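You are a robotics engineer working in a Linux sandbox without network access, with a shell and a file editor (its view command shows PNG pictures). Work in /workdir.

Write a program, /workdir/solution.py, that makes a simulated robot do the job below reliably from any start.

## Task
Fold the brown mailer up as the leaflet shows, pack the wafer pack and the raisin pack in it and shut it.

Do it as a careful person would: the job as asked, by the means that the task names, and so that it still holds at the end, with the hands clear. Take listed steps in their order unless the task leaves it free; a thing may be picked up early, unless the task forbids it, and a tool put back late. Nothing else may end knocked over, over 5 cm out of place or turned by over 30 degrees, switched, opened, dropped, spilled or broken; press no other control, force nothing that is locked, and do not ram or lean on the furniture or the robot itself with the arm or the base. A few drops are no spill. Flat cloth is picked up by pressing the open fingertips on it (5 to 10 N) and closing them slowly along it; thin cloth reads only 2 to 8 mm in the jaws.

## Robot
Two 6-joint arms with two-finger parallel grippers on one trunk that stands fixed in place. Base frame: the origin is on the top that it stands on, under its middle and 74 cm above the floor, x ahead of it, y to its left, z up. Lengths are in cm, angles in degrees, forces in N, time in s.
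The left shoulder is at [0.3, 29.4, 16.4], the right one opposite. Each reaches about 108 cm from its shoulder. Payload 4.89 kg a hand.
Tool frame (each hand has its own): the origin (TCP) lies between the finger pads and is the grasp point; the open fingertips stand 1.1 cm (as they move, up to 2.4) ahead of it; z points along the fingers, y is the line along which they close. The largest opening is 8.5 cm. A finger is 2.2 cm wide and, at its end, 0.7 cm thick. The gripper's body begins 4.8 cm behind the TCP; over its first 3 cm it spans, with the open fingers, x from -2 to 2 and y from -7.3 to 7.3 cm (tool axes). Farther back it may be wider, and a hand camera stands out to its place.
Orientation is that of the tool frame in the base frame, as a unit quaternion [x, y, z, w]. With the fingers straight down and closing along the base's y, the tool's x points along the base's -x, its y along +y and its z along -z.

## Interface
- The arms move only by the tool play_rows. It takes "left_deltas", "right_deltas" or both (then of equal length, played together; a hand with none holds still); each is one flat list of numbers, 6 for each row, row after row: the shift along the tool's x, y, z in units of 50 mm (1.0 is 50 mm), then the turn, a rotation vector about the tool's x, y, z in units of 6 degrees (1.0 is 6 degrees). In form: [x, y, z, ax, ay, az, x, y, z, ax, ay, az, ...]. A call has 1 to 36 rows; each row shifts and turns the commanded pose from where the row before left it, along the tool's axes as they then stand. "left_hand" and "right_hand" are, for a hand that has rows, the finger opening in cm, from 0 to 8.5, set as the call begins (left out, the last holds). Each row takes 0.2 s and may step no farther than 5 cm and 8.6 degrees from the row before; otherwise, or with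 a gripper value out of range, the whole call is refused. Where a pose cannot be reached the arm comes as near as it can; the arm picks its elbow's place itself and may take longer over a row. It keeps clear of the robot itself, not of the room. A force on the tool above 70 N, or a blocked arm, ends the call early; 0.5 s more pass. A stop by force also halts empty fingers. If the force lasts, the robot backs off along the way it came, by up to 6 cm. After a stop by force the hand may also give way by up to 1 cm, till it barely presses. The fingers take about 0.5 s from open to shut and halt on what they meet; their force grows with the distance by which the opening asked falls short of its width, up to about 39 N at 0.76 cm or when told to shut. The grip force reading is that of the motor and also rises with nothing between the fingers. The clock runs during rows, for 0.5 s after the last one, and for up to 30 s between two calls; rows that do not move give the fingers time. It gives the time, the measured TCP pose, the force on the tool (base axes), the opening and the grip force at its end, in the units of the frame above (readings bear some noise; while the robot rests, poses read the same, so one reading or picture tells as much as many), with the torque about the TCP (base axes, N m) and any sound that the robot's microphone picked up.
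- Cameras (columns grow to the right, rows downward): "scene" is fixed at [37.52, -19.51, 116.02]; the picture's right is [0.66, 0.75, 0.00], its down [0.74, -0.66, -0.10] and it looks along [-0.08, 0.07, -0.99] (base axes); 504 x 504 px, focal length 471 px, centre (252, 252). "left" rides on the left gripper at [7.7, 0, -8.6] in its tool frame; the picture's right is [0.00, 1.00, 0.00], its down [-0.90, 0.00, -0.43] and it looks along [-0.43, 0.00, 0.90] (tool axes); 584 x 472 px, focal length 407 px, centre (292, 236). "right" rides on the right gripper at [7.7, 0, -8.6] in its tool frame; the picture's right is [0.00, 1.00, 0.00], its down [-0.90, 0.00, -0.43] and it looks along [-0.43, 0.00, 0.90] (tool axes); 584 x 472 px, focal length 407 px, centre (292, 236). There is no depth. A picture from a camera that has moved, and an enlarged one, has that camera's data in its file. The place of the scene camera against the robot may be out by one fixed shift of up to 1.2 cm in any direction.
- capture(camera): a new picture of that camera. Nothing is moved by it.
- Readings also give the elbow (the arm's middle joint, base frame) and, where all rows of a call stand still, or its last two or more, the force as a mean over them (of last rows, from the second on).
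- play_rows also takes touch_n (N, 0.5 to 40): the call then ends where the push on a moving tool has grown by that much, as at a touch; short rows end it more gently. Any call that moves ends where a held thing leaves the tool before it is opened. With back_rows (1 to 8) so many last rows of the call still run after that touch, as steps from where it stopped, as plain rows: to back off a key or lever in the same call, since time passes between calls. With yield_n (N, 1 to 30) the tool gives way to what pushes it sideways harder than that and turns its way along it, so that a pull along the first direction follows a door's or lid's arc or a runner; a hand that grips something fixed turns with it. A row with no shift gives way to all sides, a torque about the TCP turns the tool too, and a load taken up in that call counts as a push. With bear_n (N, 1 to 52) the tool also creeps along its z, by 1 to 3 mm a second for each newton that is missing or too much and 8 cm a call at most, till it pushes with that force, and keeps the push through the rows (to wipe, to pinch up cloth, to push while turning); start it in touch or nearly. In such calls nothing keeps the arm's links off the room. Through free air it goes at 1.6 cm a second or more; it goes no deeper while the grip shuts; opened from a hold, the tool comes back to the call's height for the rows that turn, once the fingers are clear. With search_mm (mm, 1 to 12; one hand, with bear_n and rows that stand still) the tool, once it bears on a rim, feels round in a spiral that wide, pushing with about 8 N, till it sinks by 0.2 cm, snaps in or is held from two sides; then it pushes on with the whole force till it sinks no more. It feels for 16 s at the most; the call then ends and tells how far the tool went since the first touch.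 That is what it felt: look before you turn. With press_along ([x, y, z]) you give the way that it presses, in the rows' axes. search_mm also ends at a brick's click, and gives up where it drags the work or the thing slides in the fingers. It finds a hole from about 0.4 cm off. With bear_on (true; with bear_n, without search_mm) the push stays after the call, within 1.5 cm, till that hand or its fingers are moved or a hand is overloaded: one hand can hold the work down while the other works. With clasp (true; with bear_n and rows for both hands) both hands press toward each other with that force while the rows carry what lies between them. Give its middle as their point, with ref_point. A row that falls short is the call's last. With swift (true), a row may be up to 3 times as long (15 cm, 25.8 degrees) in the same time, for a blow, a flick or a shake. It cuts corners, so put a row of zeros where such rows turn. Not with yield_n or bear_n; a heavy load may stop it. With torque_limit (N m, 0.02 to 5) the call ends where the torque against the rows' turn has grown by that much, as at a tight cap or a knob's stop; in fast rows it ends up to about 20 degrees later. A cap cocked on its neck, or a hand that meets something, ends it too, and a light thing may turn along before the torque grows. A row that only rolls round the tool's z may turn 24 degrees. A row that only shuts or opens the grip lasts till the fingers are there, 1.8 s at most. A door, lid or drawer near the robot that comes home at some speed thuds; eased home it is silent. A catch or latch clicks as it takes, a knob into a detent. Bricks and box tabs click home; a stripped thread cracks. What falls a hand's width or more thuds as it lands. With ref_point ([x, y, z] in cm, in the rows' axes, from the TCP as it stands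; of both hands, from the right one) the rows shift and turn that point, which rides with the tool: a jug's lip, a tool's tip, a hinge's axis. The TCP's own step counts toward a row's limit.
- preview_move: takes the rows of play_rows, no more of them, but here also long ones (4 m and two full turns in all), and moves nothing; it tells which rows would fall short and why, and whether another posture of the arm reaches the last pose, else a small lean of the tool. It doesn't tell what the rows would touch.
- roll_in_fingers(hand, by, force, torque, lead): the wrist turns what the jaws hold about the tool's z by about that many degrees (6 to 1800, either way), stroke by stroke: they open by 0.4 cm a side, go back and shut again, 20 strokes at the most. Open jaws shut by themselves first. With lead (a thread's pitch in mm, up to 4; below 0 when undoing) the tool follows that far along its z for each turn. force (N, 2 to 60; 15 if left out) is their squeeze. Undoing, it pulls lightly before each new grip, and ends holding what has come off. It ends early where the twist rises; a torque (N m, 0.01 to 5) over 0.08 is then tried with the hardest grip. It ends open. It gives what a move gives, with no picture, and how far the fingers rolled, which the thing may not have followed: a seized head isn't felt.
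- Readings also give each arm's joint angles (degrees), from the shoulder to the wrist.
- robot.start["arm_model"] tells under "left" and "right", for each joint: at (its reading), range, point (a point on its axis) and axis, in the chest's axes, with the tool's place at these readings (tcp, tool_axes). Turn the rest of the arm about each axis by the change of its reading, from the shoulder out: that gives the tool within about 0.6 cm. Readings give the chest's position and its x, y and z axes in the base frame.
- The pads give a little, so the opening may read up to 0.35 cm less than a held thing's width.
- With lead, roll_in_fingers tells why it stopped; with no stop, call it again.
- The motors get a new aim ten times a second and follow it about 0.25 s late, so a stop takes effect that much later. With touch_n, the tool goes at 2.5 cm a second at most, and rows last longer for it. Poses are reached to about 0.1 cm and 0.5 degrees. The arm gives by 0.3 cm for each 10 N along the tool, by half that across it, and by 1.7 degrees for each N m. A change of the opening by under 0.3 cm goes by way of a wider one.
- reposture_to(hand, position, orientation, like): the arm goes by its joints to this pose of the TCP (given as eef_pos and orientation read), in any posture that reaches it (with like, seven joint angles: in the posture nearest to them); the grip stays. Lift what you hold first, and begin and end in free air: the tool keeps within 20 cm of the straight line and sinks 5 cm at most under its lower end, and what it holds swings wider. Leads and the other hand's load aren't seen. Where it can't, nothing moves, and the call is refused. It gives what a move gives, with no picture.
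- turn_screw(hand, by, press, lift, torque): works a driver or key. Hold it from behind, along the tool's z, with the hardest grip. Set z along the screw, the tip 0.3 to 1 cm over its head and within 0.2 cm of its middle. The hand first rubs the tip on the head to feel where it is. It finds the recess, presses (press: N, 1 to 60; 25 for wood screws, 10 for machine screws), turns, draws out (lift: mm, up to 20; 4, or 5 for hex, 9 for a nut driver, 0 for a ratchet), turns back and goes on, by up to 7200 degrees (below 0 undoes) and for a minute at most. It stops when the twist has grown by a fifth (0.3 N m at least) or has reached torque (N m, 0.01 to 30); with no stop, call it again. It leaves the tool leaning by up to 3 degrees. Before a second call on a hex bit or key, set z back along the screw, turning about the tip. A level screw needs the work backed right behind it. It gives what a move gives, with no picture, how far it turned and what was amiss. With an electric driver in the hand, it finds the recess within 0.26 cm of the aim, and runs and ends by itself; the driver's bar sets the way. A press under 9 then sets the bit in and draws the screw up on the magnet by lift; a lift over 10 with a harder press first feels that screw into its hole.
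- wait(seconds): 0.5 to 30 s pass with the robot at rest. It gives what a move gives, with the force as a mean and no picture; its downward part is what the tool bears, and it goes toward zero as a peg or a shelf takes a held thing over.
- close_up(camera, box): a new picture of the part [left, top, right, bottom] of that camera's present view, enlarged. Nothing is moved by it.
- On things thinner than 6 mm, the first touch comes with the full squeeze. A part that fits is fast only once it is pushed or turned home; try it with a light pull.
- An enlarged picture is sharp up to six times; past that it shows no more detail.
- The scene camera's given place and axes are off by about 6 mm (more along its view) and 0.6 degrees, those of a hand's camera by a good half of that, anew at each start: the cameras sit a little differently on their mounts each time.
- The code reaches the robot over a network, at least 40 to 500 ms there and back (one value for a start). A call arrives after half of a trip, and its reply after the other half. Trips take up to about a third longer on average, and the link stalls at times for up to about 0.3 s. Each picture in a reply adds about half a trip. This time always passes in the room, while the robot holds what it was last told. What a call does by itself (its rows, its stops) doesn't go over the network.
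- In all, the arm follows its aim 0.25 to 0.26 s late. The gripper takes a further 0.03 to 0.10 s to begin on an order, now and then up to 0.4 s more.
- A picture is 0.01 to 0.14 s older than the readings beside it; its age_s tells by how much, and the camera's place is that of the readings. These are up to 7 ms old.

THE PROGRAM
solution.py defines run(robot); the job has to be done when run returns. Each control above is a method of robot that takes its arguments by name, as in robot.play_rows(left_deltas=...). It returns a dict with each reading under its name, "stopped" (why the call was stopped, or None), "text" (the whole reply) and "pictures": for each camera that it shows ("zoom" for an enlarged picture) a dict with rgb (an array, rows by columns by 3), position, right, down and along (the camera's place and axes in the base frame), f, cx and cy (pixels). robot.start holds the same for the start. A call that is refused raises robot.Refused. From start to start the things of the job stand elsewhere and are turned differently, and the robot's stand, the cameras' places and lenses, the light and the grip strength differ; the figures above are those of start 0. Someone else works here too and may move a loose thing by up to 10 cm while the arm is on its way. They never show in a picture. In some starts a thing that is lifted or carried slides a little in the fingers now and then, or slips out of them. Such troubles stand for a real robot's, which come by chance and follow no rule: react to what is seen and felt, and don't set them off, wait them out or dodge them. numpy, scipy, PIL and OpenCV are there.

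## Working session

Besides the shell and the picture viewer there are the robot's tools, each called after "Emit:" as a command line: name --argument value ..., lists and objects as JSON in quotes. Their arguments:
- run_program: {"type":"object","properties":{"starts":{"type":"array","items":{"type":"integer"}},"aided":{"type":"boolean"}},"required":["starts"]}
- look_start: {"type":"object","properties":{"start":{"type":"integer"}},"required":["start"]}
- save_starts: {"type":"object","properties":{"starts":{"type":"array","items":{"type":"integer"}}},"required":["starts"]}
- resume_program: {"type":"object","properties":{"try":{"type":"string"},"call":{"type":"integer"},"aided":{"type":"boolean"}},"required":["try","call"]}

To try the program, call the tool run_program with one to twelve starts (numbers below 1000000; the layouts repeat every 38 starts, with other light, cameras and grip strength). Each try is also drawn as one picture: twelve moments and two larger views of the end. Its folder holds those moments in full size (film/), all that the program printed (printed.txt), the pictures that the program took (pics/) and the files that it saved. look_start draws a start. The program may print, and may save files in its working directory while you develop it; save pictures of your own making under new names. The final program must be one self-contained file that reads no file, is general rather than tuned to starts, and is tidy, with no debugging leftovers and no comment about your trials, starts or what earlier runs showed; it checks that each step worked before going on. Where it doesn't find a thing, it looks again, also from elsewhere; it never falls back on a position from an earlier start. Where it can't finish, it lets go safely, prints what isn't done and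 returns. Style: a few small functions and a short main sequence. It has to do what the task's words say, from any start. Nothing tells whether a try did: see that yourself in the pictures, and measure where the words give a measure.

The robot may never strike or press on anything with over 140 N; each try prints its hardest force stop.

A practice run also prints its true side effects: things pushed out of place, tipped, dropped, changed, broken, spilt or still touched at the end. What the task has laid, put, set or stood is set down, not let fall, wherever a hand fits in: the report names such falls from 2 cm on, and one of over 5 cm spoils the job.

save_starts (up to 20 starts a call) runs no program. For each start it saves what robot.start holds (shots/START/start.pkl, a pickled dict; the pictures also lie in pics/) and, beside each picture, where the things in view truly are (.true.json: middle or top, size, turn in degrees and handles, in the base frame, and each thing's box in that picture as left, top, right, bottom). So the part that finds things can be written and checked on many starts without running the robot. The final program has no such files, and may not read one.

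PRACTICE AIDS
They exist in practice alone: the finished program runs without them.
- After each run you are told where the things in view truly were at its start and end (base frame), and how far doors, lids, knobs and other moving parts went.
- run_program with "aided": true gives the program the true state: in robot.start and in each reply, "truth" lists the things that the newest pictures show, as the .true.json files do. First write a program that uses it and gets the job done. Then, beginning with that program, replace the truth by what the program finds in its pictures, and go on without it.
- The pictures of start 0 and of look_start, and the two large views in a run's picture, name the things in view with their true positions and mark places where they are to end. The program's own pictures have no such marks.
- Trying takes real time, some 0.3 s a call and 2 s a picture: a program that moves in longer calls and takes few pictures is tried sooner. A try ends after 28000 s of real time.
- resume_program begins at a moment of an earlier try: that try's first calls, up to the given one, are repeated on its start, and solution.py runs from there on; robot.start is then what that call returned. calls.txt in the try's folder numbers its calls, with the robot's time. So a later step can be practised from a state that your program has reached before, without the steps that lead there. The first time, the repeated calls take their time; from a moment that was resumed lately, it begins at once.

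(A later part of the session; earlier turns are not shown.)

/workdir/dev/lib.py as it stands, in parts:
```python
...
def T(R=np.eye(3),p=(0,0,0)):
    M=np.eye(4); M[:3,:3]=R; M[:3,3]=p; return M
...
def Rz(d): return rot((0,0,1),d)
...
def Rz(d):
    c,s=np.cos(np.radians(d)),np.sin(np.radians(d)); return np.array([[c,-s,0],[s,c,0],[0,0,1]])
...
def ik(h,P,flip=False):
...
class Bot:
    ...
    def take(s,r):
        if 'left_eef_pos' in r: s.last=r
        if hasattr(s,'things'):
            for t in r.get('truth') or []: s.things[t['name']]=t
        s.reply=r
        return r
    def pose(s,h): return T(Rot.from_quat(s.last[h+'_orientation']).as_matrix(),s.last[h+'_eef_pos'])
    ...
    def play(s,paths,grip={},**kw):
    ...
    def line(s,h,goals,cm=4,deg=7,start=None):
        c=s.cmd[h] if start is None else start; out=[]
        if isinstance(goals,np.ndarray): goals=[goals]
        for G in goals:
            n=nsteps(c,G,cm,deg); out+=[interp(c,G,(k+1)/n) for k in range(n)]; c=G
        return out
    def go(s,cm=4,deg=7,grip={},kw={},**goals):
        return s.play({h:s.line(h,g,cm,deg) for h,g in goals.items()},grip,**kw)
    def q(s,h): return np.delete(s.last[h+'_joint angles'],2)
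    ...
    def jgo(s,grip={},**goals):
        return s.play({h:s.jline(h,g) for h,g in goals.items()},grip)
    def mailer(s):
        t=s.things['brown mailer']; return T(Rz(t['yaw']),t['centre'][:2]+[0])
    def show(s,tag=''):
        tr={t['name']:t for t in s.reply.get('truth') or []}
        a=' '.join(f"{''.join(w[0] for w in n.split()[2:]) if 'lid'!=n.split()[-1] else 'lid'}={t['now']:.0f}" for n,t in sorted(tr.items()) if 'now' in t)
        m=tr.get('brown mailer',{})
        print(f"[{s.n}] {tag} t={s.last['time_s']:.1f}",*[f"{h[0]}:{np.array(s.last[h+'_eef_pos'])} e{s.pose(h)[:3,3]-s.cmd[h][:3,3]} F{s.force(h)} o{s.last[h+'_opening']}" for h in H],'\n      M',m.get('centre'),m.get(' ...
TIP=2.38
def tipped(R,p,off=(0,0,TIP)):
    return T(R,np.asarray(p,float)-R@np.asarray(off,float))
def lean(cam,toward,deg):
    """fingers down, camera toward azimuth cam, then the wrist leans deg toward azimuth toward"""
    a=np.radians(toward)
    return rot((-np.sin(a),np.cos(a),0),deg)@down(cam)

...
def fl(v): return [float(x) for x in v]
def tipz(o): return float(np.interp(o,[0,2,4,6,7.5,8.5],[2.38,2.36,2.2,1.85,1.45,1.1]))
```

View /tmp/a.png

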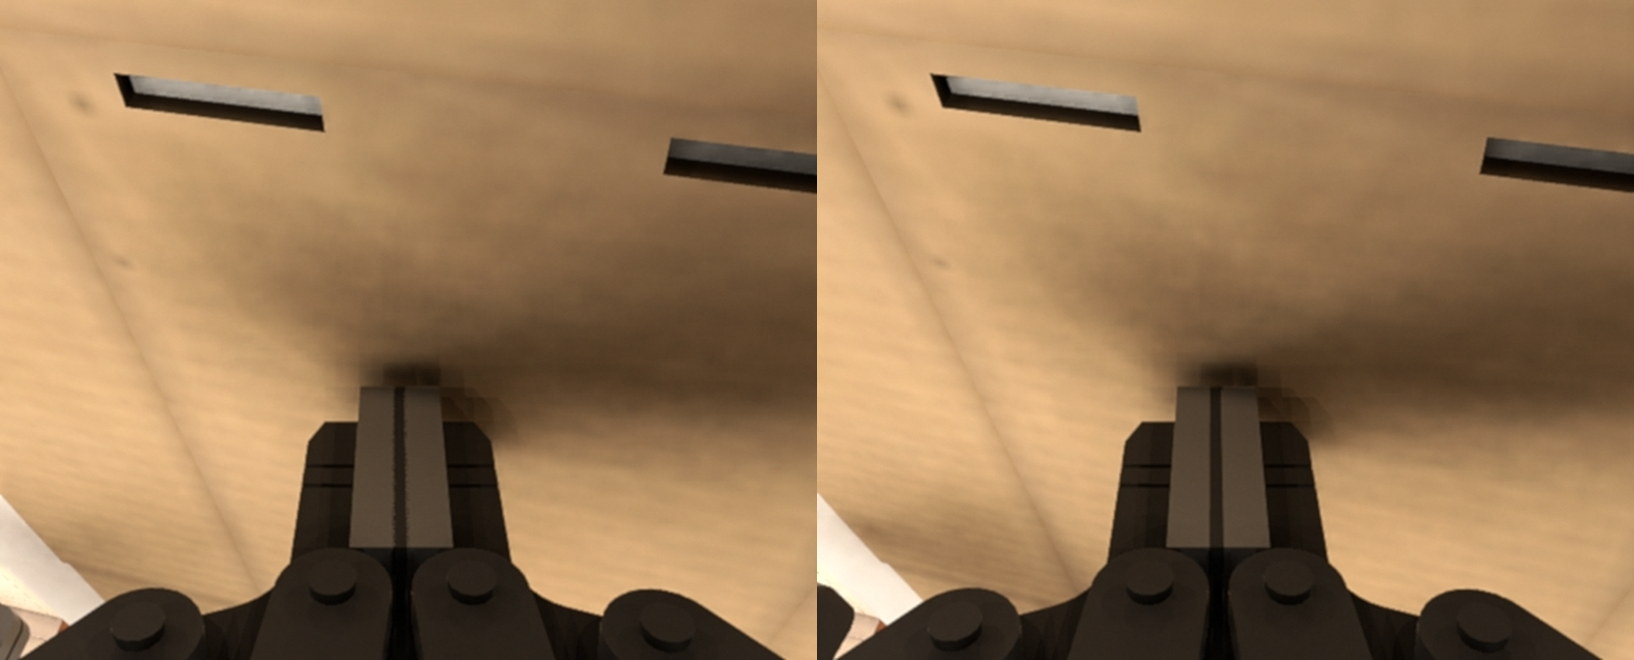

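```bash
cd /workdir; cat > solution.py <<'E'
import sys; sys.path.insert(0,'/workdir/dev')
from lib import *
def run(robot):
    b=Bot(robot); M=b.mailer()
    b.play({'right':[b.cmd['right']]*5},bear_n=6,press_along=fl(b.cmd['right'][:3,:3].T@(0,0,-1))); b.show()
    P=b.cmd['left'].copy(); P[:3,3]+=(10,10,8); b.go(left=P)
    for k in range(6):
        P=b.cmd['right'].copy(); P[0,3]+=1
        b.go(right=P,cm=0.25 if k<3 else 1); b.show(k)
    r=robot.wait(seconds=2); b.take(r); b.show('wait')
    robot.capture(camera='scene')
E
```

```text
(no output)
```

Emit:
resume_program --try "runs/009_start1" --call 5 --aided true

```text
start 1: the program ran to its end; ended at 22 s after 10 calls; force stops 0; side effects: mailer is still touched; picture: runs/013_start1/film.png
truly, at the start (base frame, cm): brown mailer middle [21.0, 3.2, 0.2], turned 86.0 degrees; wafer pack middle [19.1, -32.2, 0.9], turned 162.0 degrees; brown mailer inside top [20.6, 3.2, 0.3], turned 86.0 degrees; raisin pack middle [12.1, 28.7, 0.9], turned 75.0 degrees; brown mailer left front ear middle [28.7, -9.0, 0.2], turned to -0.0 degrees (shut 90.0, open 0.0)
truly, at the end (base frame, cm): brown mailer middle [25.8, 4.1, 0.2], turned 88.0 degrees; wafer pack middle [19.1, -32.2, 0.9], turned 162.0 degrees; brown mailer inside top [25.4, 4.1, 0.3], turned 88.0 degrees; raisin pack middle [12.1, 28.7, 0.9], turned 75.0 degrees; brown mailer left outer wall middle [25.4, -8.4, 0.2], turned to 0.0 degrees (shut 90.0, open 0.0); brown mailer front wall middle [34.6, 3.8, 0.2], turned to 0.1 degrees (shut 90.0, open 0.0); brown mailer left front ear middle [34.1, -7.7, 0.2], turned to 0.0 degrees (shut 90.0, open 0.0); brown mailer left wall top middle [25.3, -11.9, 0.2],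 turned to 0.0 degrees (shut 90.0, open 0.0); brown mailer back wall middle [17.0, 4.4, 0.2], turned to 0.0 degrees (shut 90.0, open 0.0); brown mailer right front ear middle [34.8, 15.3, 0.2], turned to 0.0 degrees (shut 90.0, open 0.0); brown mailer left inner wall middle [25.2, -15.3, 0.2], turned to -0.0 degrees (shut 90.0, open 0.0); brown mailer right outer wall middle [26.2, 16.6, 0.2], turned to 0.1 degrees (shut 90.0, open 0.0); brown mailer right back ear middle [17.5, 15.9, 0.2], turned to 0.2 degrees (shut 90.0, open 0.0); brown mailer lid middle [8.4, 4.7, 0.2], turned to -0.0 degrees (shut 90.0, open 0.0); brown mailer left lid wing middle [8.0, -5.8, 0.2], turned to 0.0 degrees (shut 90.0, open 0.0); brown mailer right wall top middle [26.3, 20.1, 0.2], turned to 0.0 degrees (shut 90.0, open 0.0)
truly, parts that move: brown mailer left front ear turns from 90 (shut) to 0 (open) degrees: -0 at the start, -0 to -0 on the way, 0 at the end; brown mailer front wall turns from 90 (shut) to 0 (open) degrees: 0 at the start, 0 to 0.1 on the way, 0.1 at the end; brown mailer left outer wall turns from 90 (shut) to 0 (open) degrees: -0 at the start, -0 to -0 on the way, 0 at the end; brown mailer right front ear turns from 90 (shut) to 0 (open) degrees: -0 at the start, -0 to -0 on the way, 0 at the end; brown mailer back wall turns from 90 (shut) to 0 (open) degrees: -0 at the start, -0 to -0 on the way, 0 at the end; brown mailer left back ear turns from 90 (shut) to 0 (open) degrees: 0 at the start, 0 to 0.1 on the way, 0.1 at the end; brown mailer left wall top turns from 90 (shut) to 0 (open) degrees: 0 at the start, 0 to 0 on the way, 0 at the end; brown mailer left inner wall turns from 90 (shut) to 0 (open) degrees: 0 at the start, 0 to 0 on the way, -0 at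 the end
[1]  t=11.1 l:[34.66  6.17  2.44] e[0.01 0.01 0.01] F[0.  0.2 0. ] o0.0 r:[21.32 -0.53  2.84] e[0. 0. 0.] F[-1.5 -2.   7.4] o0.0 
      M [21.0, 3.4, 0.2] 86.0 0 bw=0 fw=0 lbe=0 lfe=0 liw=-0 low=0 lwt=-0 lid=-0 rbe=0 rfe=0 row=0 rwt=0
[3] 0 t=14.1 l:[44.67 16.35 10.44] e[0.02 0.19 0.01] F[-0.9 -1.2  0.5] o0.0 r:[22.32 -0.52  2.87] e[0.   0.01 0.03] F[-2.7  0.7  5.6] o0.0 
      M [21.9, 3.6, 0.2] 86.0 0 bw=-0 fw=0 lbe=0 lfe=0 liw=-0 llw=0 low=0 lwt=-0 lid=0 rbe=0 rfe=0 row=-0
[4] 1 t=15.5 l:[44.66 16.35 10.44] e[0.01 0.19 0.01] F[ 1.  -0.1 -0.1] o0.0 r:[23.23 -0.56  2.87] e[-0.09 -0.03  0.03] F[-0.5 -0.6  6.1] o0.0 
      M [22.6, 3.7, 0.2] 86.0 0 bw=0 fw=0 lbe=0 lfe=0 liw=-0 llw=0 low=0 lwt=-0 lid=-0 rbe=0 rfe=-0 row=0
[5] 2 t=16.9 l:[44.66 16.35 10.44] e[0.01 0.19 0.01] F[ 0.2  0.1 -0.3] o0.0 r:[24.32 -0.55  2.83] e[ 0.   -0.02 -0.01] F[-4.2 -1.9  8.1] o0.0 
      M [23.5, 3.8, 0.2] 87.0 0 bw=0 fw=0 lbe=0 lfe=0 liw=-0 llw=0 low=0 lwt=-0 lid=-0 rbe=0 rfe=0 row=0
[6] 3 t=17.7 l:[44.66 16.35 10.44] e[0.01 0.19 0.01] F[-0.4  0.   1.2] o0.0 r:[25.25 -0.5   2.86] e[-0.07  0.03  0.02] F[-1.8 -0.7  6.7] o0.0 
      M [24.2, 4.0, 0.2] 87.0 0 bw=-0 fw=0 lbe=0 lfe=0 liw=-0 llw=0 low=0 lwt=-0 lid=0 rbe=0 rfe=0 row=0
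[7] 4 t=18.5 l:[44.66 16.35 10.44] e[0.01 0.19 0.01] F[ 0.6 -0.1  0.4] o0.0 r:[26.33 -0.52  2.84] e[0.01 0.01 0.  ] F[-3.8 -1.6 10.6] o0.0 
      M [25.0, 4.1, 0.2] 88.0 0 bw=-0 fw=0 lbe=0 lfe=0 liw=-0 llw=0 low=0 lwt=-0 lid=-0 rbe=0 rfe=0 row=0
[8] 5 t=19.3 l:[44.66 16.35 10.44] e[0.01 0.19 0.01] F[-0.8 -0.1 -0.2] o0.0 r:[27.33 -0.61  2.86] e[ 0.01 -0.08  0.02] F[-3.7 -0.6  7.5] o0.0 
      M [25.8, 4.1, 0.2] 88.0 0 bw=0 fw=0 lbe=0 lfe=0 liw=-0 llw=0 low=0 lwt=0 lid=-0 rbe=0 rfe=0 row=0
[8] wait t=21.9 l:[44.66 16.35 10.44] e[0.01 0.19 0.01] F[ 0.  -0.4  0.3] o0.0 r:[27.33 -0.61  2.85] e[ 0.01 -0.08  0.01] F[-2.1  0.   8.3] o0.0 
      M [25.8, 4.1, 0.2] 88.0 0 bw=0 fw=0 lbe=0 lfe=0 liw=-0 llw=0 low=0 lwt=0 lid=-0 rbe=0 rfe=0 row=0
```

```bash
cd /workdir; python3 - <<'E'
s=open('dev/lib.py').read()
s=s.replace("""    def show(s,tag=''):""","""    def wait(s,t): return s.take(s.r.wait(seconds=t))
    def hold(s,h,n=10):
        return s.play({h:[s.cmd[h]]*5},bear_n=n,bear_on=True,press_along=fl(s.cmd[h][:3,:3].T@(0,0,-1)))
    def shift(s,h,d,**k):
        P=s.cmd[h].copy(); P[:3,3]+=d; return s.go(**{h:P},**k)
    def show(s,tag='',hs=H):""")
s=s.replace("o{s.last[h+'_opening']}\" for h in H],'\\n      M'","o{s.last[h+'_opening']}\" for h in hs],'| M'")
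s=s.replace("if 'now' in t)","if 'now' in t and abs(t['now'])>0.5)")
open('dev/lib.py','w').write(s)
E
cat > solution.py <<'E'
import sys; sys.path.insert(0,'/workdir/dev')
from lib import *
L=['left']
def run(robot):
    b=Bot(robot)
    b.shift('right',(3.5,0,0),cm=0.5); b.shift('right',(0,0,2)); M=b.mailer()
    b.go(right=M@tipped(lean(180,150,30),(-3,3.5,1.5)))
    b.go(right=M@tipped(lean(180,150,30),(-3,3.5,-0.5)),cm=0.3,kw=dict(touch_n=3)); b.hold('right',15); b.show()
    M=b.mailer()
    R=lean(0,-90,35); off=(0,0.7,TIP)
    if (R@off)[2]<(R@(0,-.7,TIP))[2]: off=(0,-.7,TIP)
    def at(a,r=4.5):
        a=np.radians(a); return M@tipped(R,(4,-5.65-r*np.cos(a)-.15*np.sin(a),0.15+r*np.sin(a)-.15*np.cos(a)),off)
    b.jgo(left=M@tipped(R,(4,-14,3),off)); b.go(left=[M@tipped(R,(4,-14,-2),off),at(-20)]); b.wait(3); b.show('zero',L)
    a0=-20
    for a1,back in ((20,-20),(45,-10),(70,10),(90,20),(110,35),(130,50),(150,60)):
        b.play({'left':[at(a) for a in np.arange(a0,a1+1,5)]}); b.wait(3); b.show(a1,L)
        b.play({'left':[at(a) for a in np.arange(a1,back-1,-5)]}); b.show('back',L); a0=back
    b.wait(10); b.show('10s',L)
    robot.capture(camera='scene')
E
```

```text
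(no output)
```

Emit:
resume_program --try "runs/013_start1" --call 13 --aided true

```text
start 1: the program ran to its end; ended at 120 s after 31 calls; force stops 0; side effects: mailer is still touched; picture: runs/014_start1/film.png
truly, at the start (base frame, cm): brown mailer middle [21.0, 3.2, 0.2], turned 86.0 degrees; wafer pack middle [19.1, -32.2, 0.9], turned 162.0 degrees; brown mailer inside top [20.6, 3.2, 0.3], turned 86.0 degrees; raisin pack middle [12.1, 28.7, 0.9], turned 75.0 degrees; brown mailer left front ear middle [28.7, -9.0, 0.2], turned to -0.0 degrees (shut 90.0, open 0.0)
truly, at the end (base frame, cm): brown mailer middle [27.7, 4.8, 0.2], turned 96.0 degrees; wafer pack middle [19.1, -32.2, 0.9], turned 162.0 degrees; brown mailer inside top [27.3, 4.7, 0.3], turned 96.0 degrees; raisin pack middle [12.1, 28.7, 0.9], turned 75.0 degrees; brown mailer front wall middle [34.0, 5.4, 3.2], turned to 77.5 degrees (shut 90.0, open 0.0); brown mailer back wall middle [18.9, 3.9, 0.2], turned to 0.0 degrees (shut 90.0, open 0.0); brown mailer left back ear middle [20.2, -7.5, 0.2], turned to 0.2 degrees (shut 90.0, open 0.0); brown mailer left outer wall middle [28.9, -7.7, 0.2], turned to 0.1 degrees (shut 90.0, open 0.0); brown mailer right front ear middle [32.8, 16.9, 3.1], turned to -1.3 degrees (shut 90.0, open 0.0); brown mailer left front ear middle [35.2, -6.0, 3.1], turned to -1.3 degrees (shut 90.0, open 0.0); brown mailer left wall top middle [29.3, -11.1, 0.2], turned to -0.0 degrees (shut 90.0, open 0.0); brown mailer lid middle [10.3, 3.0, 0.2], turned to -0.0 degrees (shut 90.0, open 0.0); brown mailer left lid wing middle [11.3, -7.4, 0.2], turned to 0.0 degrees (shut 90.0, open 0.0); brown mailer right outer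 wall middle [26.4, 17.2, 0.2], turned to 0.1 degrees (shut 90.0, open 0.0); brown mailer left inner wall middle [29.6, -14.5, 0.2], turned to -0.0 degrees (shut 90.0, open 0.0); brown mailer right back ear middle [17.9, 15.3, 0.2], turned to 0.3 degrees (shut 90.0, open 0.0)
truly, parts that move: brown mailer left front ear turns from 90 (shut) to 0 (open) degrees: -0 at the start, -2.3 to -0 on the way, -1.3 at the end; brown mailer front wall turns from 90 (shut) to 0 (open) degrees: 0 at the start, 0 to 135.7 on the way, 77.5 at the end; brown mailer left outer wall turns from 90 (shut) to 0 (open) degrees: 0 at the start, 0 to 1.2 on the way, 0.1 at the end; brown mailer right front ear turns from 90 (shut) to 0 (open) degrees: 0 at the start, -2.3 to 0 on the way, -1.3 at the end; brown mailer back wall turns from 90 (shut) to 0 (open) degrees: 0 at the start, 0 to 7 on the way, 0 at the end; brown mailer left wall top turns from 90 (shut) to 0 (open) degrees: -0 at the start, -0 to -0 on the way, -0 at the end; brown mailer left inner wall turns from 90 (shut) to 0 (open) degrees: -0 at the start, -0 to -0 on the way, -0 at the end; brown mailer right outer wall turns from 90 (shut) to 0 (open) degrees: 0 at the start, 0 to 0.9 on the way, 0.1 at the end
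   ! stopped in row 3 (right hand): the force on the tool changed by as much as was asked; the commanded pose now lies on the row's line, as far along as the tool got
[5]  t=25.9 l:[44.66 16.34 10.42] e[0. 0. 0.] F[-0.1  0.1  0.3] o0.0 r:[24.42  0.42  2.81] e[0. 0. 0.] F[-1.2 -1.3 14.4] o0.0 | M [28.5, 4.4, 0.2] 90.0 0 
[7] zero t=32.6 l:[40.6   8.45  0.05] e[0.33 0.05 0.03] F[ 6.7  3.4 -1.2] o0.0 | M [27.9, 4.6, 0.2] 93.0 0 fw=8
[8] 20 t=38.5 l:[40.44  8.36  3.07] e[ 0.07 -0.04 -0.03] F[ 0.9  0.8 -2. ] o0.0 | M [27.9, 4.6, 0.8] 92.0 7 bw=7 fw=14 low=1 row=1
[9] back t=40.9 l:[40.47  8.49  0.15] e[0.2  0.09 0.13] F[ 7.   2.8 -0.9] o0.0 | M [27.7, 4.7, 0.2] 94.0 0 fw=8
[10] 45 t=47.9 l:[39.44  8.42  4.84] e[0.06 0.02 0.07] F[ 3.3  1.5 -2.1] o0.0 | M [27.7, 4.7, 0.8] 94.0 6 bw=6 fw=32 low=1 row=1
[11] back t=50.9 l:[40.5   8.38  0.84] e[ 0.01 -0.02  0.07] F[ 0.8 -0.6  0.2] o0.0 | M [27.7, 4.7, 0.2] 94.0 0 fw=15 low=1 row=1
[12] 70 t=58.5 l:[37.85  8.47  5.95] e[0.08 0.07 0.07] F[ 3.1 -1.5 -2.2] o0.0 | M [27.7, 4.8, 0.4] 95.0 2 bw=2 fw=58 low=1 row=1
[13] back t=61.7 l:[40.53  8.42  2.34] e[-0.02  0.02  0.01] F[-0.3  0.3  0.5] o0.0 | M [27.7, 4.7, 0.2] 95.0 0 fw=31 low=1 row=1
[14] 90 t=69.3 l:[36.34  8.48  6.23] e[0.1  0.08 0.03] F[2. 1. 0.] o0.0 | M [27.6, 4.8, 0.2] 96.0 0 fw=76 low=1
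[15] back t=72.9 l:[40.37  8.36  3.04] e[ 0.   -0.04 -0.06] F[ 0.2  0.3 -0.7] o0.0 | M [27.6, 4.8, 0.2] 96.0 0 fw=41 low=1
[16] 110 t=80.9 l:[34.73  8.41  6.01] e[0.04 0.01 0.03] F[3.4 0.1 1. ] o0.0 | M [27.6, 4.8, 0.2] 96.0 0 fw=94 low=1
[17] back t=84.7 l:[39.84  8.41  4.12] e[-0.02  0.01 -0.04] F[0.3 0.6 0.3] o0.0 | M [27.6, 4.8, 0.2] 96.0 0 fw=52
[18] 130 t=92.9 l:[33.42  8.38  5.39] e[ 0.11 -0.02  0.15] F[ 3.4 -0.3  3.2] o0.0 | M [27.6, 4.8, 0.2] 96.0 0 fw=112
[19] back t=96.9 l:[39.11  8.47  5.1 ] e[0.01 0.07 0.05] F[-0.3 -0.6 -0.3] o0.0 | M [27.7, 4.8, 0.2] 96.0 0 fw=63
[20] 150 t=105.2 l:[32.44  8.4   4.22] e[0.17 0.   0.14] F[5.4 0.1 5.3] o0.0 | M [27.7, 4.8, 0.2] 96.0 0 fw=136 lfe=-2 rfe=-2
[21] back t=109.6 l:[38.47  8.5   5.53] e[0.   0.1  0.01] F[ 0.3 -0.6  0.2] o0.0 | M [27.7, 4.8, 0.2] 96.0 0 fw=78 lfe=-1 rfe=-1
[21] 10s t=120.2 l:[38.47  8.5   5.55] e[0.   0.1  0.03] F[0.8 0.  0.4] o0.0 | M [27.7, 4.8, 0.2] 96.0 0 fw=78 lfe=-1 rfe=-1
```

```bash
cd /workdir; cat >> dev/lib.py <<'E'
def project(c,P):
    d=np.asarray(P,float)-c['position']; z=d@np.asarray(c['along'])
    return np.stack([c['cx']+c['f']*(d@np.asarray(c['right']))/z,c['cy']+c['f']*(d@np.asarray(c['down']))/z],-1)
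def loadpic(f):
    from PIL import Image
    c=json.load(open(f[:-4]+'.json')); c['rgb']=np.array(Image.open(f).convert('RGB')); return c
def rectify(c,O,U,V,u0,u1,v0,v1,s,grid=0):
    import cv2
    u,v=np.meshgrid(np.arange(u0,u1,1/s),np.arange(v1,v0,-1/s))
    px=(project(c,np.asarray(O)+u[...,None]*np.asarray(U)+v[...,None]*np.asarray(V))-0.5).astype(np.float32)
    im=cv2.remap(c['rgb'],px[...,0],px[...,1],cv2.INTER_CUBIC)
    if grid:
        o=im.copy()
        for a in np.arange(np.ceil(u0/grid)*grid,u1,grid):
            x=int(round((a-u0)*s)); cv2.line(o,(x,0),(x,im.shape[0]),(0,255,255),1); cv2.putText(im,f'{a:g}',(x+1,12),0,0.4,(255,0,0),1)
        for a in np.arange(np.ceil(v0/grid)*grid,v1,grid):
            y=int(round((v1-a)*s)); cv2.line(o,(0,y),(im.shape[1],y),(0,255,255),1); cv2.putText(im,f'{a:g}',(1,y-1),0,0.4,(255,0,0),1)
        im=(im*0.75+o*0.25).astype(np.uint8)
    return im
E
python3 - <<'E'
import sys; sys.path.insert(0,'dev')
from lib import *
from PIL import Image
ims=[]
for n in ('010','012','015'):
    c=loadpic(f'runs/006_start1/pics/{n}_left.png')
    im=rectify(c,(45.05,-25.05,12.03),(1,0,0),(0,0,1),-11,11,-4,18,28,2)
    ims.append((255*(im/255)**0.6).astype(np.uint8))
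print(c['position'])
Image.fromarray(np.hstack(ims)).save('/tmp/a.png')
M=T(Rz(86),(21,3.2,0.3))
c=loadpic('runs/006_start1/pics/007_left.png'); a=rectify(c,M[:3,3],M[:3,0],M[:3,1],-2,24,3,30,34,1)
c=loadpic('runs/006_start1/pics/005_left.png'); b=rectify(c,M[:3,3],M[:3,0],M[:3,1],-2,24,-14,13,34,1)
Image.fromarray(np.hstack([a,b])).save('/tmp/b.png')
E
```

```text
[37.28, 17.35, 30.2]
```

View /tmp/a.png

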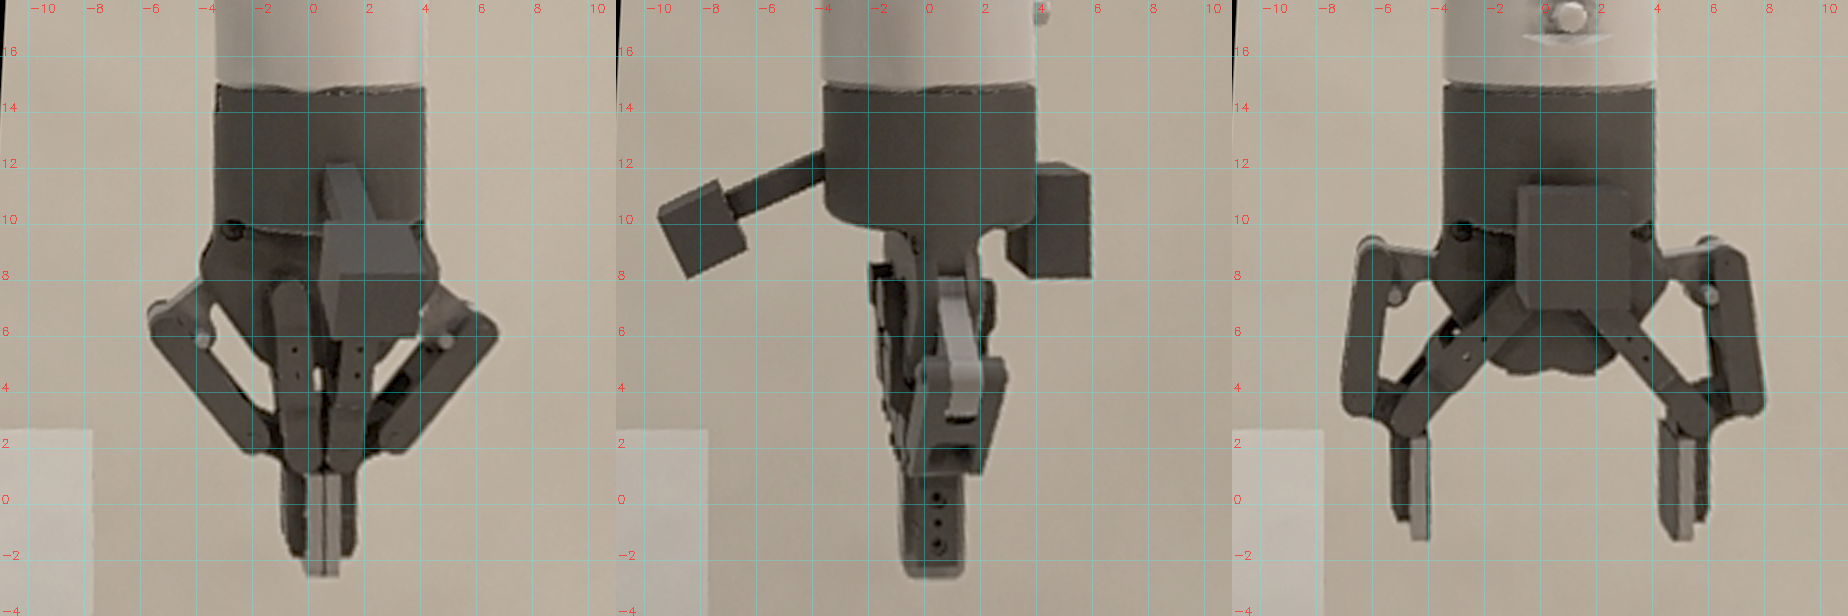

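View /tmp/b.png

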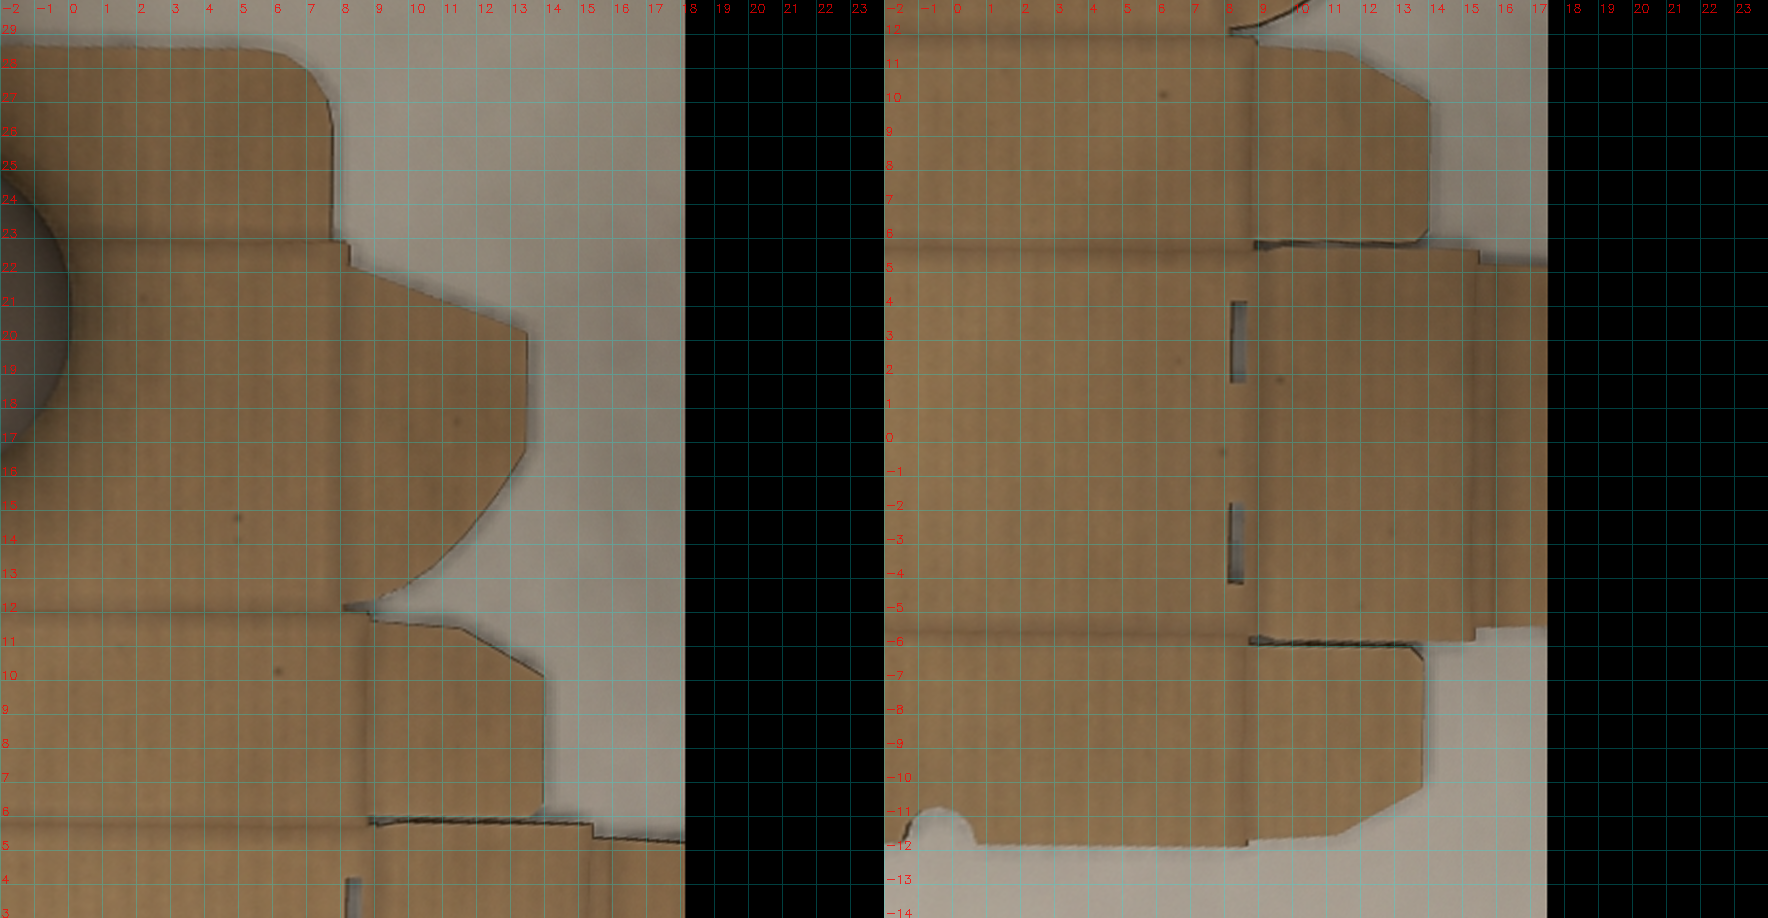

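```bash
cd /workdir; python3 - <<'E'
s=open('dev/lib.py').read()
s=s[:s.index('def tipz(o)')]+"def tipz(o): return 2.38+5.7*(np.sqrt(1-(o/11.4-0.106)**2)-0.9944)\n"+s[s.index('def project'):]
open('dev/lib.py','w').write(s)
E
cat > solution.py <<'E'
import sys; sys.path.insert(0,'/workdir/dev')
from lib import *
L=['left']
def run(robot):
    b=Bot(robot); M=b.mailer()
    RH=lean(90,90,15); oh=(0,0,1.1); R=lean(-90,0,0); off=(-1.1,0,TIP)
    b.jgo(left=M@tipped(R,(3,-12.8,8),off),right=M@tipped(RH,(0,0,8),oh),grip={'left':0,'right':8.5})
    b.go(right=M@tipped(RH,(0,0,1.5),oh),left=M@tipped(R,(3,-12.8,1),off))
    b.go(right=M@tipped(RH,(0,0,-0.5),oh),cm=0.3,kw=dict(touch_n=3)); b.hold('right',25); b.show()
    for z,push,step in ((0.08,0.15,3),(0.08,0.25,6),(0.2,0.2,3)):
        M=b.mailer()
        b.go(left=M@tipped(R,(3,-12.4,z),off),cm=.5); b.show('pre',L)
        b.go(left=M@tipped(R,(3,-11.4,z),off),cm=.1,kw=dict(touch_n=2))
        P=np.linalg.inv(M)@b.pose('left'); y=(P@(*off,1)); print(y); r=-5.65-y[1]-push
        at=lambda a,r=r: M@tipped(R,(3,-5.65-r*np.cos(np.radians(a)),z+r*np.sin(np.radians(a))),off)
        b.play({'left':[at(0)]*2+[at(a) for a in np.arange(step,13,step)]}); b.show('12',L)
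        b.play({'left':[at(a) for a in np.arange(12+step,25,step)]}); b.show('24',L)
        b.go(left=M@tipped(R,(3,-13,2),off)); b.show('off',L)
        if b.things['brown mailer front wall']['now']>3: break
E
```

```text
(no output)
```

Emit:
run_program --starts '[1]' --aided true

```text
start 1: the program ran to its end; ended at 30 s after 19 calls; force stops 0; side effects: mailer is still touched; picture: runs/015_start1/film.png
truly, at the start (base frame, cm): brown mailer middle [21.0, 3.2, 0.2], turned 86.0 degrees; wafer pack middle [19.1, -32.2, 0.9], turned 162.0 degrees; brown mailer inside top [20.6, 3.2, 0.3], turned 86.0 degrees; raisin pack middle [12.1, 28.7, 0.9], turned 75.0 degrees; brown mailer left front ear middle [28.7, -9.0, 0.2], turned to -0.0 degrees (shut 90.0, open 0.0)
truly, at the end (base frame, cm): brown mailer middle [21.0, 3.2, 0.2], turned 86.0 degrees; wafer pack middle [19.1, -32.2, 0.9], turned 162.0 degrees; brown mailer inside top [20.6, 3.2, 0.3], turned 86.0 degrees; raisin pack middle [12.1, 28.7, 0.9], turned 75.0 degrees; brown mailer front wall middle [29.7, 2.5, 0.2], turned to 0.1 degrees (shut 90.0, open 0.0); brown mailer back wall middle [12.2, 3.9, 0.2], turned to 0.0 degrees (shut 90.0, open 0.0); brown mailer right front ear middle [30.5, 14.0, 0.2], turned to 0.0 degrees (shut 90.0, open 0.0); brown mailer right outer wall middle [21.9, 15.7, 0.2], turned to 0.0 degrees (shut 90.0, open 0.0); brown mailer left outer wall middle [20.0, -9.3, 0.2], turned to 0.0 degrees (shut 90.0, open 0.0); brown mailer right back ear middle [13.2, 15.3, 0.2], turned to 0.0 degrees (shut 90.0, open 0.0); brown mailer left front ear middle [28.7, -8.9, 0.2], turned to 0.0 degrees (shut 90.0, open 0.0); brown mailer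 left wall top middle [19.7, -12.7, 0.2], turned to -0.0 degrees (shut 90.0, open 0.0); brown mailer lid middle [3.6, 4.5, 0.2], turned to -0.0 degrees (shut 90.0, open 0.0); brown mailer right inner wall middle [22.4, 22.6, 0.2], turned to -0.0 degrees (shut 90.0, open 0.0); brown mailer left inner wall middle [19.5, -16.2, 0.2], turned to -0.0 degrees (shut 90.0, open 0.0); brown mailer right lid wing middle [4.3, 15.0, 0.2], turned to -0.0 degrees (shut 90.0, open 0.0)
truly, parts that move: brown mailer left front ear turns from 90 (shut) to 0 (open) degrees: -0 at the start, -0 to -0 on the way, 0 at the end; brown mailer front wall turns from 90 (shut) to 0 (open) degrees: 0 at the start, 0 to 10.6 on the way, 0.1 at the end; brown mailer back wall turns from 90 (shut) to 0 (open) degrees: -0 at the start, -0 to -0 on the way, 0 at the end; brown mailer right front ear turns from 90 (shut) to 0 (open) degrees: -0 at the start, -0 to -0 on the way, 0 at the end; brown mailer right outer wall turns from 90 (shut) to 0 (open) degrees: -0 at the start, -0 to -0 on the way, 0 at the end; brown mailer left outer wall turns from 90 (shut) to 0 (open) degrees: -0 at the start, -0 to -0 on the way, 0 at the end; brown mailer right back ear turns from 90 (shut) to 0 (open) degrees: 0 at the start, 0 to 0 on the way, 0 at the end; brown mailer left back ear turns from 90 (shut) to 0 (open) degrees: 0 at the start, 0 to 0 on the way, 0 at the end
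   ! stopped in row 5 (right hand): the force on the tool changed by as much as was asked; the commanded pose now lies on the row's line, as far along as the tool got
[4]  t=9.8 l:[34.95  5.03  3.24] e[-0.13 -0.19 -0.14] F[-0.5 -0.9 -1.2] o0.0 r:[20.84  3.31  1.55] e[0. 0. 0.] F[-1.6 -6.3 25. ] o8.57 | M [21.0, 3.2, 0.2] 86.0 0 
[5] pre t=11.0 l:[34.51  5.09  2.39] e[-0.17 -0.16 -0.07] F[-0.1  0.2  1. ] o0.0 | M [21.0, 3.2, 0.2] 86.0 0 
   ! stopped in row 3 (left hand): the force on the tool changed by as much as was asked; the commanded pose now lies on the row's line, as far along as the tool got
[  2.85 -12.12   0.01   1.  ]
[7] 12 t=14.1 l:[34.12  5.23  3.73] e[ 0.01 -0.06 -0.04] F[-0.4  0.   1.2] o0.0 | M [21.0, 3.2, 0.2] 86.0 0 
[8] 24 t=15.4 l:[33.68  5.27  4.97] e[-0.03 -0.05 -0.06] F[-0.4  0.5  0.5] o0.0 | M [21.0, 3.2, 0.2] 86.0 0 
[9] off t=16.3 l:[35.27  5.14  4.32] e[-0.   -0.07 -0.06] F[-1.2  0.1 -0.3] o0.0 | M [21.0, 3.2, 0.2] 86.0 0 
[10] pre t=17.9 l:[34.74  5.23  2.42] e[ 0.06 -0.02 -0.04] F[-0.1 -0.1  0.3] o0.0 | M [21.0, 3.2, 0.2] 86.0 0 
   ! stopped in row 3 (left hand): the force on the tool changed by as much as was asked; the commanded pose now lies on the row's line, as far along as the tool got
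[  2.97 -12.36   0.02   1.  ]
[12] 12 t=20.5 l:[34.24  5.21  3.87] e[-0.01 -0.07  0.07] F[-0.4  0.4 -0.1] o0.0 | M [21.0, 3.2, 0.2] 86.0 0 
[13] 24 t=21.5 l:[33.84  5.23  5.19] e[ 0.01 -0.08  0.1 ] F[-0.7 -0.4  0. ] o0.0 | M [21.0, 3.2, 0.2] 86.0 0 
[14] off t=22.3 l:[35.27  5.12  4.47] e[-0.   -0.09  0.09] F[-1.  -0.3  1. ] o0.0 | M [21.0, 3.2, 0.2] 86.0 0 
[15] pre t=23.7 l:[34.72  5.24  2.58] e[ 0.04 -0.01  0.  ] F[0.8 0.4 0.6] o0.0 | M [21.0, 3.2, 0.2] 86.0 0 
   ! stopped in row 8 (left hand): the force on the tool changed by as much as was asked; the commanded pose now lies on the row's line, as far along as the tool got
[  2.98 -11.93   0.26   1.  ]
[17] 12 t=27.7 l:[34.03  5.34  3.8 ] e[ 0.16  0.03 -0.04] F[ 5.7  0.7 -2.2] o0.0 | M [21.0, 3.2, 0.2] 86.0 0 fw=11
[18] 24 t=29.1 l:[33.51  5.29  5.  ] e[ 0.03 -0.04 -0.05] F[-0.2 -0.2 -0.7] o0.0 | M [21.0, 3.2, 0.2] 86.0 0 
[19] off t=29.9 l:[35.24  5.25  4.32] e[-0.03  0.04 -0.06] F[ 0.   0.6 -0.6] o0.0 | M [21.0, 3.2, 0.2] 86.0 0
```

```bash
cd /workdir; cat > solution.py <<'E'
import sys; sys.path.insert(0,'/workdir/dev')
from lib import *
L=['left']
def run(robot):
    b=Bot(robot); M=b.mailer()
    R=lean(-90,0,0); off=(-1.1,0,TIP)
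    b.jgo(left=M@tipped(R,(3,-12.8,8),off),grip={'left':0})
    def e(t):
        P=b.pose('left');C=b.cmd['left']
        print(t,P[:3,3]-C[:3,3],np.degrees(Rot.from_matrix(P[:3,:3]@C[:3,:3].T).as_rotvec()),b.q('left')-ik('left',C))
    e('arr'); b.wait(2); e('wait')
    for d in [(0,0,0),(0,0,-3),(0,0,0),(0,0,-.05),(0,0,-.05),(0,0,-.1),(0,0,.1),(0,0,.1),(0,0,.3),(-.1,0,0),(-.1,0,0),(-.3,0,0),(-1,0,0),(.1,0,0),(.1,0,0),(.3,0,0),(1,0,0),(0,1,0),(0,-1,0),(0,0,3),(0,0,-3)]:
        b.shift('left',d); e(d)
    for d in [(0,0,3),(0,0,-3),(2,0,0),(-2,0,0)]:
        b.shift('left',d,cm=0.2); e(('slow',d))
E
```

```text
(no output)
```

Emit:
run_program --starts '[1]' --aided true

```text
start 1: the program ran to its end; ended at 38 s after 27 calls; force stops 0; side effects: none; picture: runs/016_start1/film.png
truly, at the start (base frame, cm): brown mailer middle [21.0, 3.2, 0.2], turned 86.0 degrees; wafer pack middle [19.1, -32.2, 0.9], turned 162.0 degrees; brown mailer inside top [20.6, 3.2, 0.3], turned 86.0 degrees; raisin pack middle [12.1, 28.7, 0.9], turned 75.0 degrees; brown mailer left front ear middle [28.7, -9.0, 0.2], turned to -0.0 degrees (shut 90.0, open 0.0)
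truly, at the end (base frame, cm): brown mailer middle [21.0, 3.2, 0.2], turned 86.0 degrees; wafer pack middle [19.1, -32.2, 0.9], turned 162.0 degrees; brown mailer inside top [20.6, 3.2, 0.3], turned 86.0 degrees; raisin pack middle [12.1, 28.7, 0.9], turned 75.0 degrees; brown mailer front wall middle [29.7, 2.5, 0.2], turned to 0.0 degrees (shut 90.0, open 0.0); brown mailer right front ear middle [30.5, 13.9, 0.2], turned to -0.0 degrees (shut 90.0, open 0.0); brown mailer left front ear middle [28.7, -9.0, 0.2], turned to -0.0 degrees (shut 90.0, open 0.0); brown mailer right outer wall middle [21.9, 15.6, 0.2], turned to -0.0 degrees (shut 90.0, open 0.0); brown mailer left outer wall middle [20.0, -9.3, 0.2], turned to -0.0 degrees (shut 90.0, open 0.0); brown mailer right inner wall middle [22.5, 22.5, 0.2], turned to 0.0 degrees (shut 90.0, open 0.0); brown mailer back wall middle [12.2, 3.9, 0.2], turned to -0.0 degrees (shut 90.0, open 0.0); brown mailer left wall top middle [19.7, -12.8, 0.2], turned to 0.0 degrees (shut 90.0, open 0.0); brown mailer right back ear middle [13.2, 15.3, 0.2], turned to 0.0 degrees (shut 90.0, open 0.0); brown mailer left inner wall middle [19.4, -16.2, 0.2], turned to 0.0 degrees (shut 90.0, open 0.0); brown mailer left back ear middle [11.4, -7.6, 0.2], turned to 0.0 degrees (shut 90.0, open 0.0); brown mailer lid middle [3.6, 4.5, 0.2], turned to -0.0 degrees (shut 90.0, open 0.0)
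truly, parts that move: brown mailer left front ear turns from 90 (shut) to 0 (open) degrees: -0 at the start, -0 to -0 on the way, -0 at the end; brown mailer front wall turns from 90 (shut) to 0 (open) degrees: 0 at the start, 0 to 0 on the way, 0 at the end; brown mailer right front ear turns from 90 (shut) to 0 (open) degrees: -0 at the start, -0 to -0 on the way, -0 at the end; brown mailer right outer wall turns from 90 (shut) to 0 (open) degrees: -0 at the start, -0 to -0 on the way, -0 at the end; brown mailer right wall top turns from 90 (shut) to 0 (open) degrees: 0 at the start, 0 to 0 on the way, 0 at the end; brown mailer left outer wall turns from 90 (shut) to 0 (open) degrees: -0 at the start, -0 to -0 on the way, -0 at the end; brown mailer right inner wall turns from 90 (shut) to 0 (open) degrees: 0 at the start, 0 to 0 on the way, 0 at the end; brown mailer back wall turns from 90 (shut) to 0 (open) degrees: -0 at the start, -0 to -0 on the way, -0 at the end
arr [-0.03 -0.06 -0.14] [ 0.11 -0.    0.1 ] [0.14 0.16 0.05 0.21 0.1  0.24]
wait [-0.03 -0.05 -0.15] [ 0.11 -0.    0.1 ] [0.14 0.16 0.05 0.21 0.1  0.24]
(0, 0, 0) [-0.03 -0.05 -0.15] [ 0.11 -0.    0.1 ] [0.14 0.16 0.05 0.21 0.1  0.24]
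(0, 0, -3) [-0.16 -0.17 -0.17] [0.23 0.11 0.1 ] [ 0.34  0.3  -0.11  0.08  0.1   0.44]
(0, 0, 0) [-0.17 -0.17 -0.14] [ 0.11 -0.    0.1 ] [ 0.34  0.2  -0.01  0.18  0.1   0.44]
(0, 0, -0.05) [-0.14 -0.09 -0.1 ] [ 0.11 -0.    0.1 ] [0.24 0.14 0.06 0.1  0.1  0.34]
(0, 0, -0.05) [-0.03 -0.13 -0.05] [ 0.11 -0.    0.1 ] [ 0.24  0.18 -0.18  0.01  0.1   0.34]
(0, 0, -0.1) [-0.02 -0.15 -0.08] [ 0.11 -0.    0.1 ] [ 0.24  0.17 -0.14  0.03  0.1   0.34]
(0, 0, 0.1) [-0.02 -0.1   0.01] [ 0.11 -0.    0.1 ] [ 0.14  0.08 -0.18 -0.09  0.1   0.24]
(0, 0, 0.1) [-0.02 -0.08  0.02] [ 0.11 -0.    0.1 ] [ 0.14  0.1  -0.11 -0.12  0.1   0.24]
(0, 0, 0.3) [-0.01 -0.1   0.05] [ 0.11 -0.    0.1 ] [ 0.14  0.03 -0.12 -0.19  0.1   0.24]
(-0.1, 0, 0) [-0.02 -0.06  0.06] [ 0.11 -0.    0.1 ] [ 0.06  0.01 -0.11 -0.11  0.1   0.26]
(-0.1, 0, 0) [ 0.   -0.02  0.05] [ 0.11 -0.    0.1 ] [ 0.09 -0.01 -0.11 -0.12  0.1   0.19]
(-0.3, 0, 0) [ 0.   -0.06  0.03] [ 0.11 -0.    0.1 ] [ 0.17  0.02 -0.19 -0.17  0.1   0.27]
(-1, 0, 0) [-0.04 -0.11  0.13] [ 0.11 -0.12  0.1 ] [ 0.21 -0.01 -0.2  -0.22  0.1   0.31]
(0.1, 0, 0) [-0.11 -0.11  0.13] [ 0.11 -0.    0.1 ] [ 0.29 -0.09 -0.21 -0.3   0.1   0.39]
(0.1, 0, 0) [-0.05 -0.06  0.01] [ 0.11 -0.    0.1 ] [ 0.16  0.03 -0.12 -0.09  0.1   0.26]
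(0.3, 0, 0) [ 0.06 -0.05  0.05] [ 0.11 -0.    0.1 ] [ 0.09  0.1  -0.15 -0.15  0.1   0.19]
(1, 0, 0) [ 0.03 -0.02  0.11] [ 0.11 -0.    0.1 ] [ 0.04 -0.07 -0.22 -0.29  0.    0.14]
(0, 1, 0) [ 0.02 -0.01  0.1 ] [-0.  -0.   0.1] [-0.   -0.08 -0.1  -0.19  0.    0.1 ]
(0, -1, 0) [ 0.03 -0.01  0.09] [ 0.23 -0.01  0.1 ] [ 0.04 -0.07 -0.12 -0.29  0.1   0.14]
(0, 0, 3) [ 0.02 -0.02  0.08] [-0.   -0.11  0.1 ] [ 0.04 -0.05 -0.12 -0.07  0.1   0.14]
(0, 0, -3) [-0.08 -0.    0.03] [ 0.11 -0.    0.1 ] [ 0.14 -0.07 -0.02 -0.19  0.1   0.24]
('slow', (0, 0, 3)) [-0.08 -0.    0.02] [ 0.11 -0.    0.1 ] [ 0.14 -0.05 -0.02 -0.07  0.1   0.24]
('slow', (0, 0, -3)) [-0.05 -0.04  0.  ] [ 0.11 -0.    0.1 ] [ 0.14  0.03 -0.02 -0.09  0.1   0.24]
('slow', (2, 0, 0)) [-0.07 -0.07 -0.06] [ 0.11 -0.    0.1 ] [ 0.16  0.06  0.02 -0.02  0.1   0.26]
('slow', (-2, 0, 0)) [-0.01 -0.03  0.01] [ 0.11 -0.12  0.1 ] [ 0.04  0.03 -0.02  0.01  0.1   0.24]
```

```bash
cd /workdir; cat >> dev/lib.py <<'E'
def sync(b,*hs):
    for h in hs or H: b.cmd[h]=b.pose(h)
E
cat > solution.py <<'E'
import sys; sys.path.insert(0,'/workdir/dev')
from lib import *
L=['left']
def run(robot):
    b=Bot(robot); M=b.mailer()
    R=lean(-90,0,0); off=(-1.1,0,TIP)
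    z=0.03
    b.go(left=M@tipped(R,(3,-12.2,z),off),cm=.5); b.show('pre',L)
    at=lambda a,r=6.2: M@tipped(R,(3,-5.65-r*np.cos(np.radians(a)),z+r*np.sin(np.radians(a))),off)
    sync(b,'left')
    b.play({'left':[at(0)]*8},bear_n=5,press_along=[-1.,0,0]); b.show('bear',L)
    P=np.linalg.inv(M)@b.pose('left'); y=(P@(*off,1)); print(y)
    M=M@T(p=(y[0]-3,y[1]+11.85,y[2]-z))
    b.play({'left':[at(a) for a in np.arange(2,36,2)]},bear_n=5,press_along=[-1.,0,0]); b.show('35',L)
    P=np.linalg.inv(M)@b.pose('left'); y=(P@(*off,1)); print(y)
    b.go(left=M@tipped(R,(3,-13,3),off)); b.show('off',L)
E
```

```text
(no output)
```

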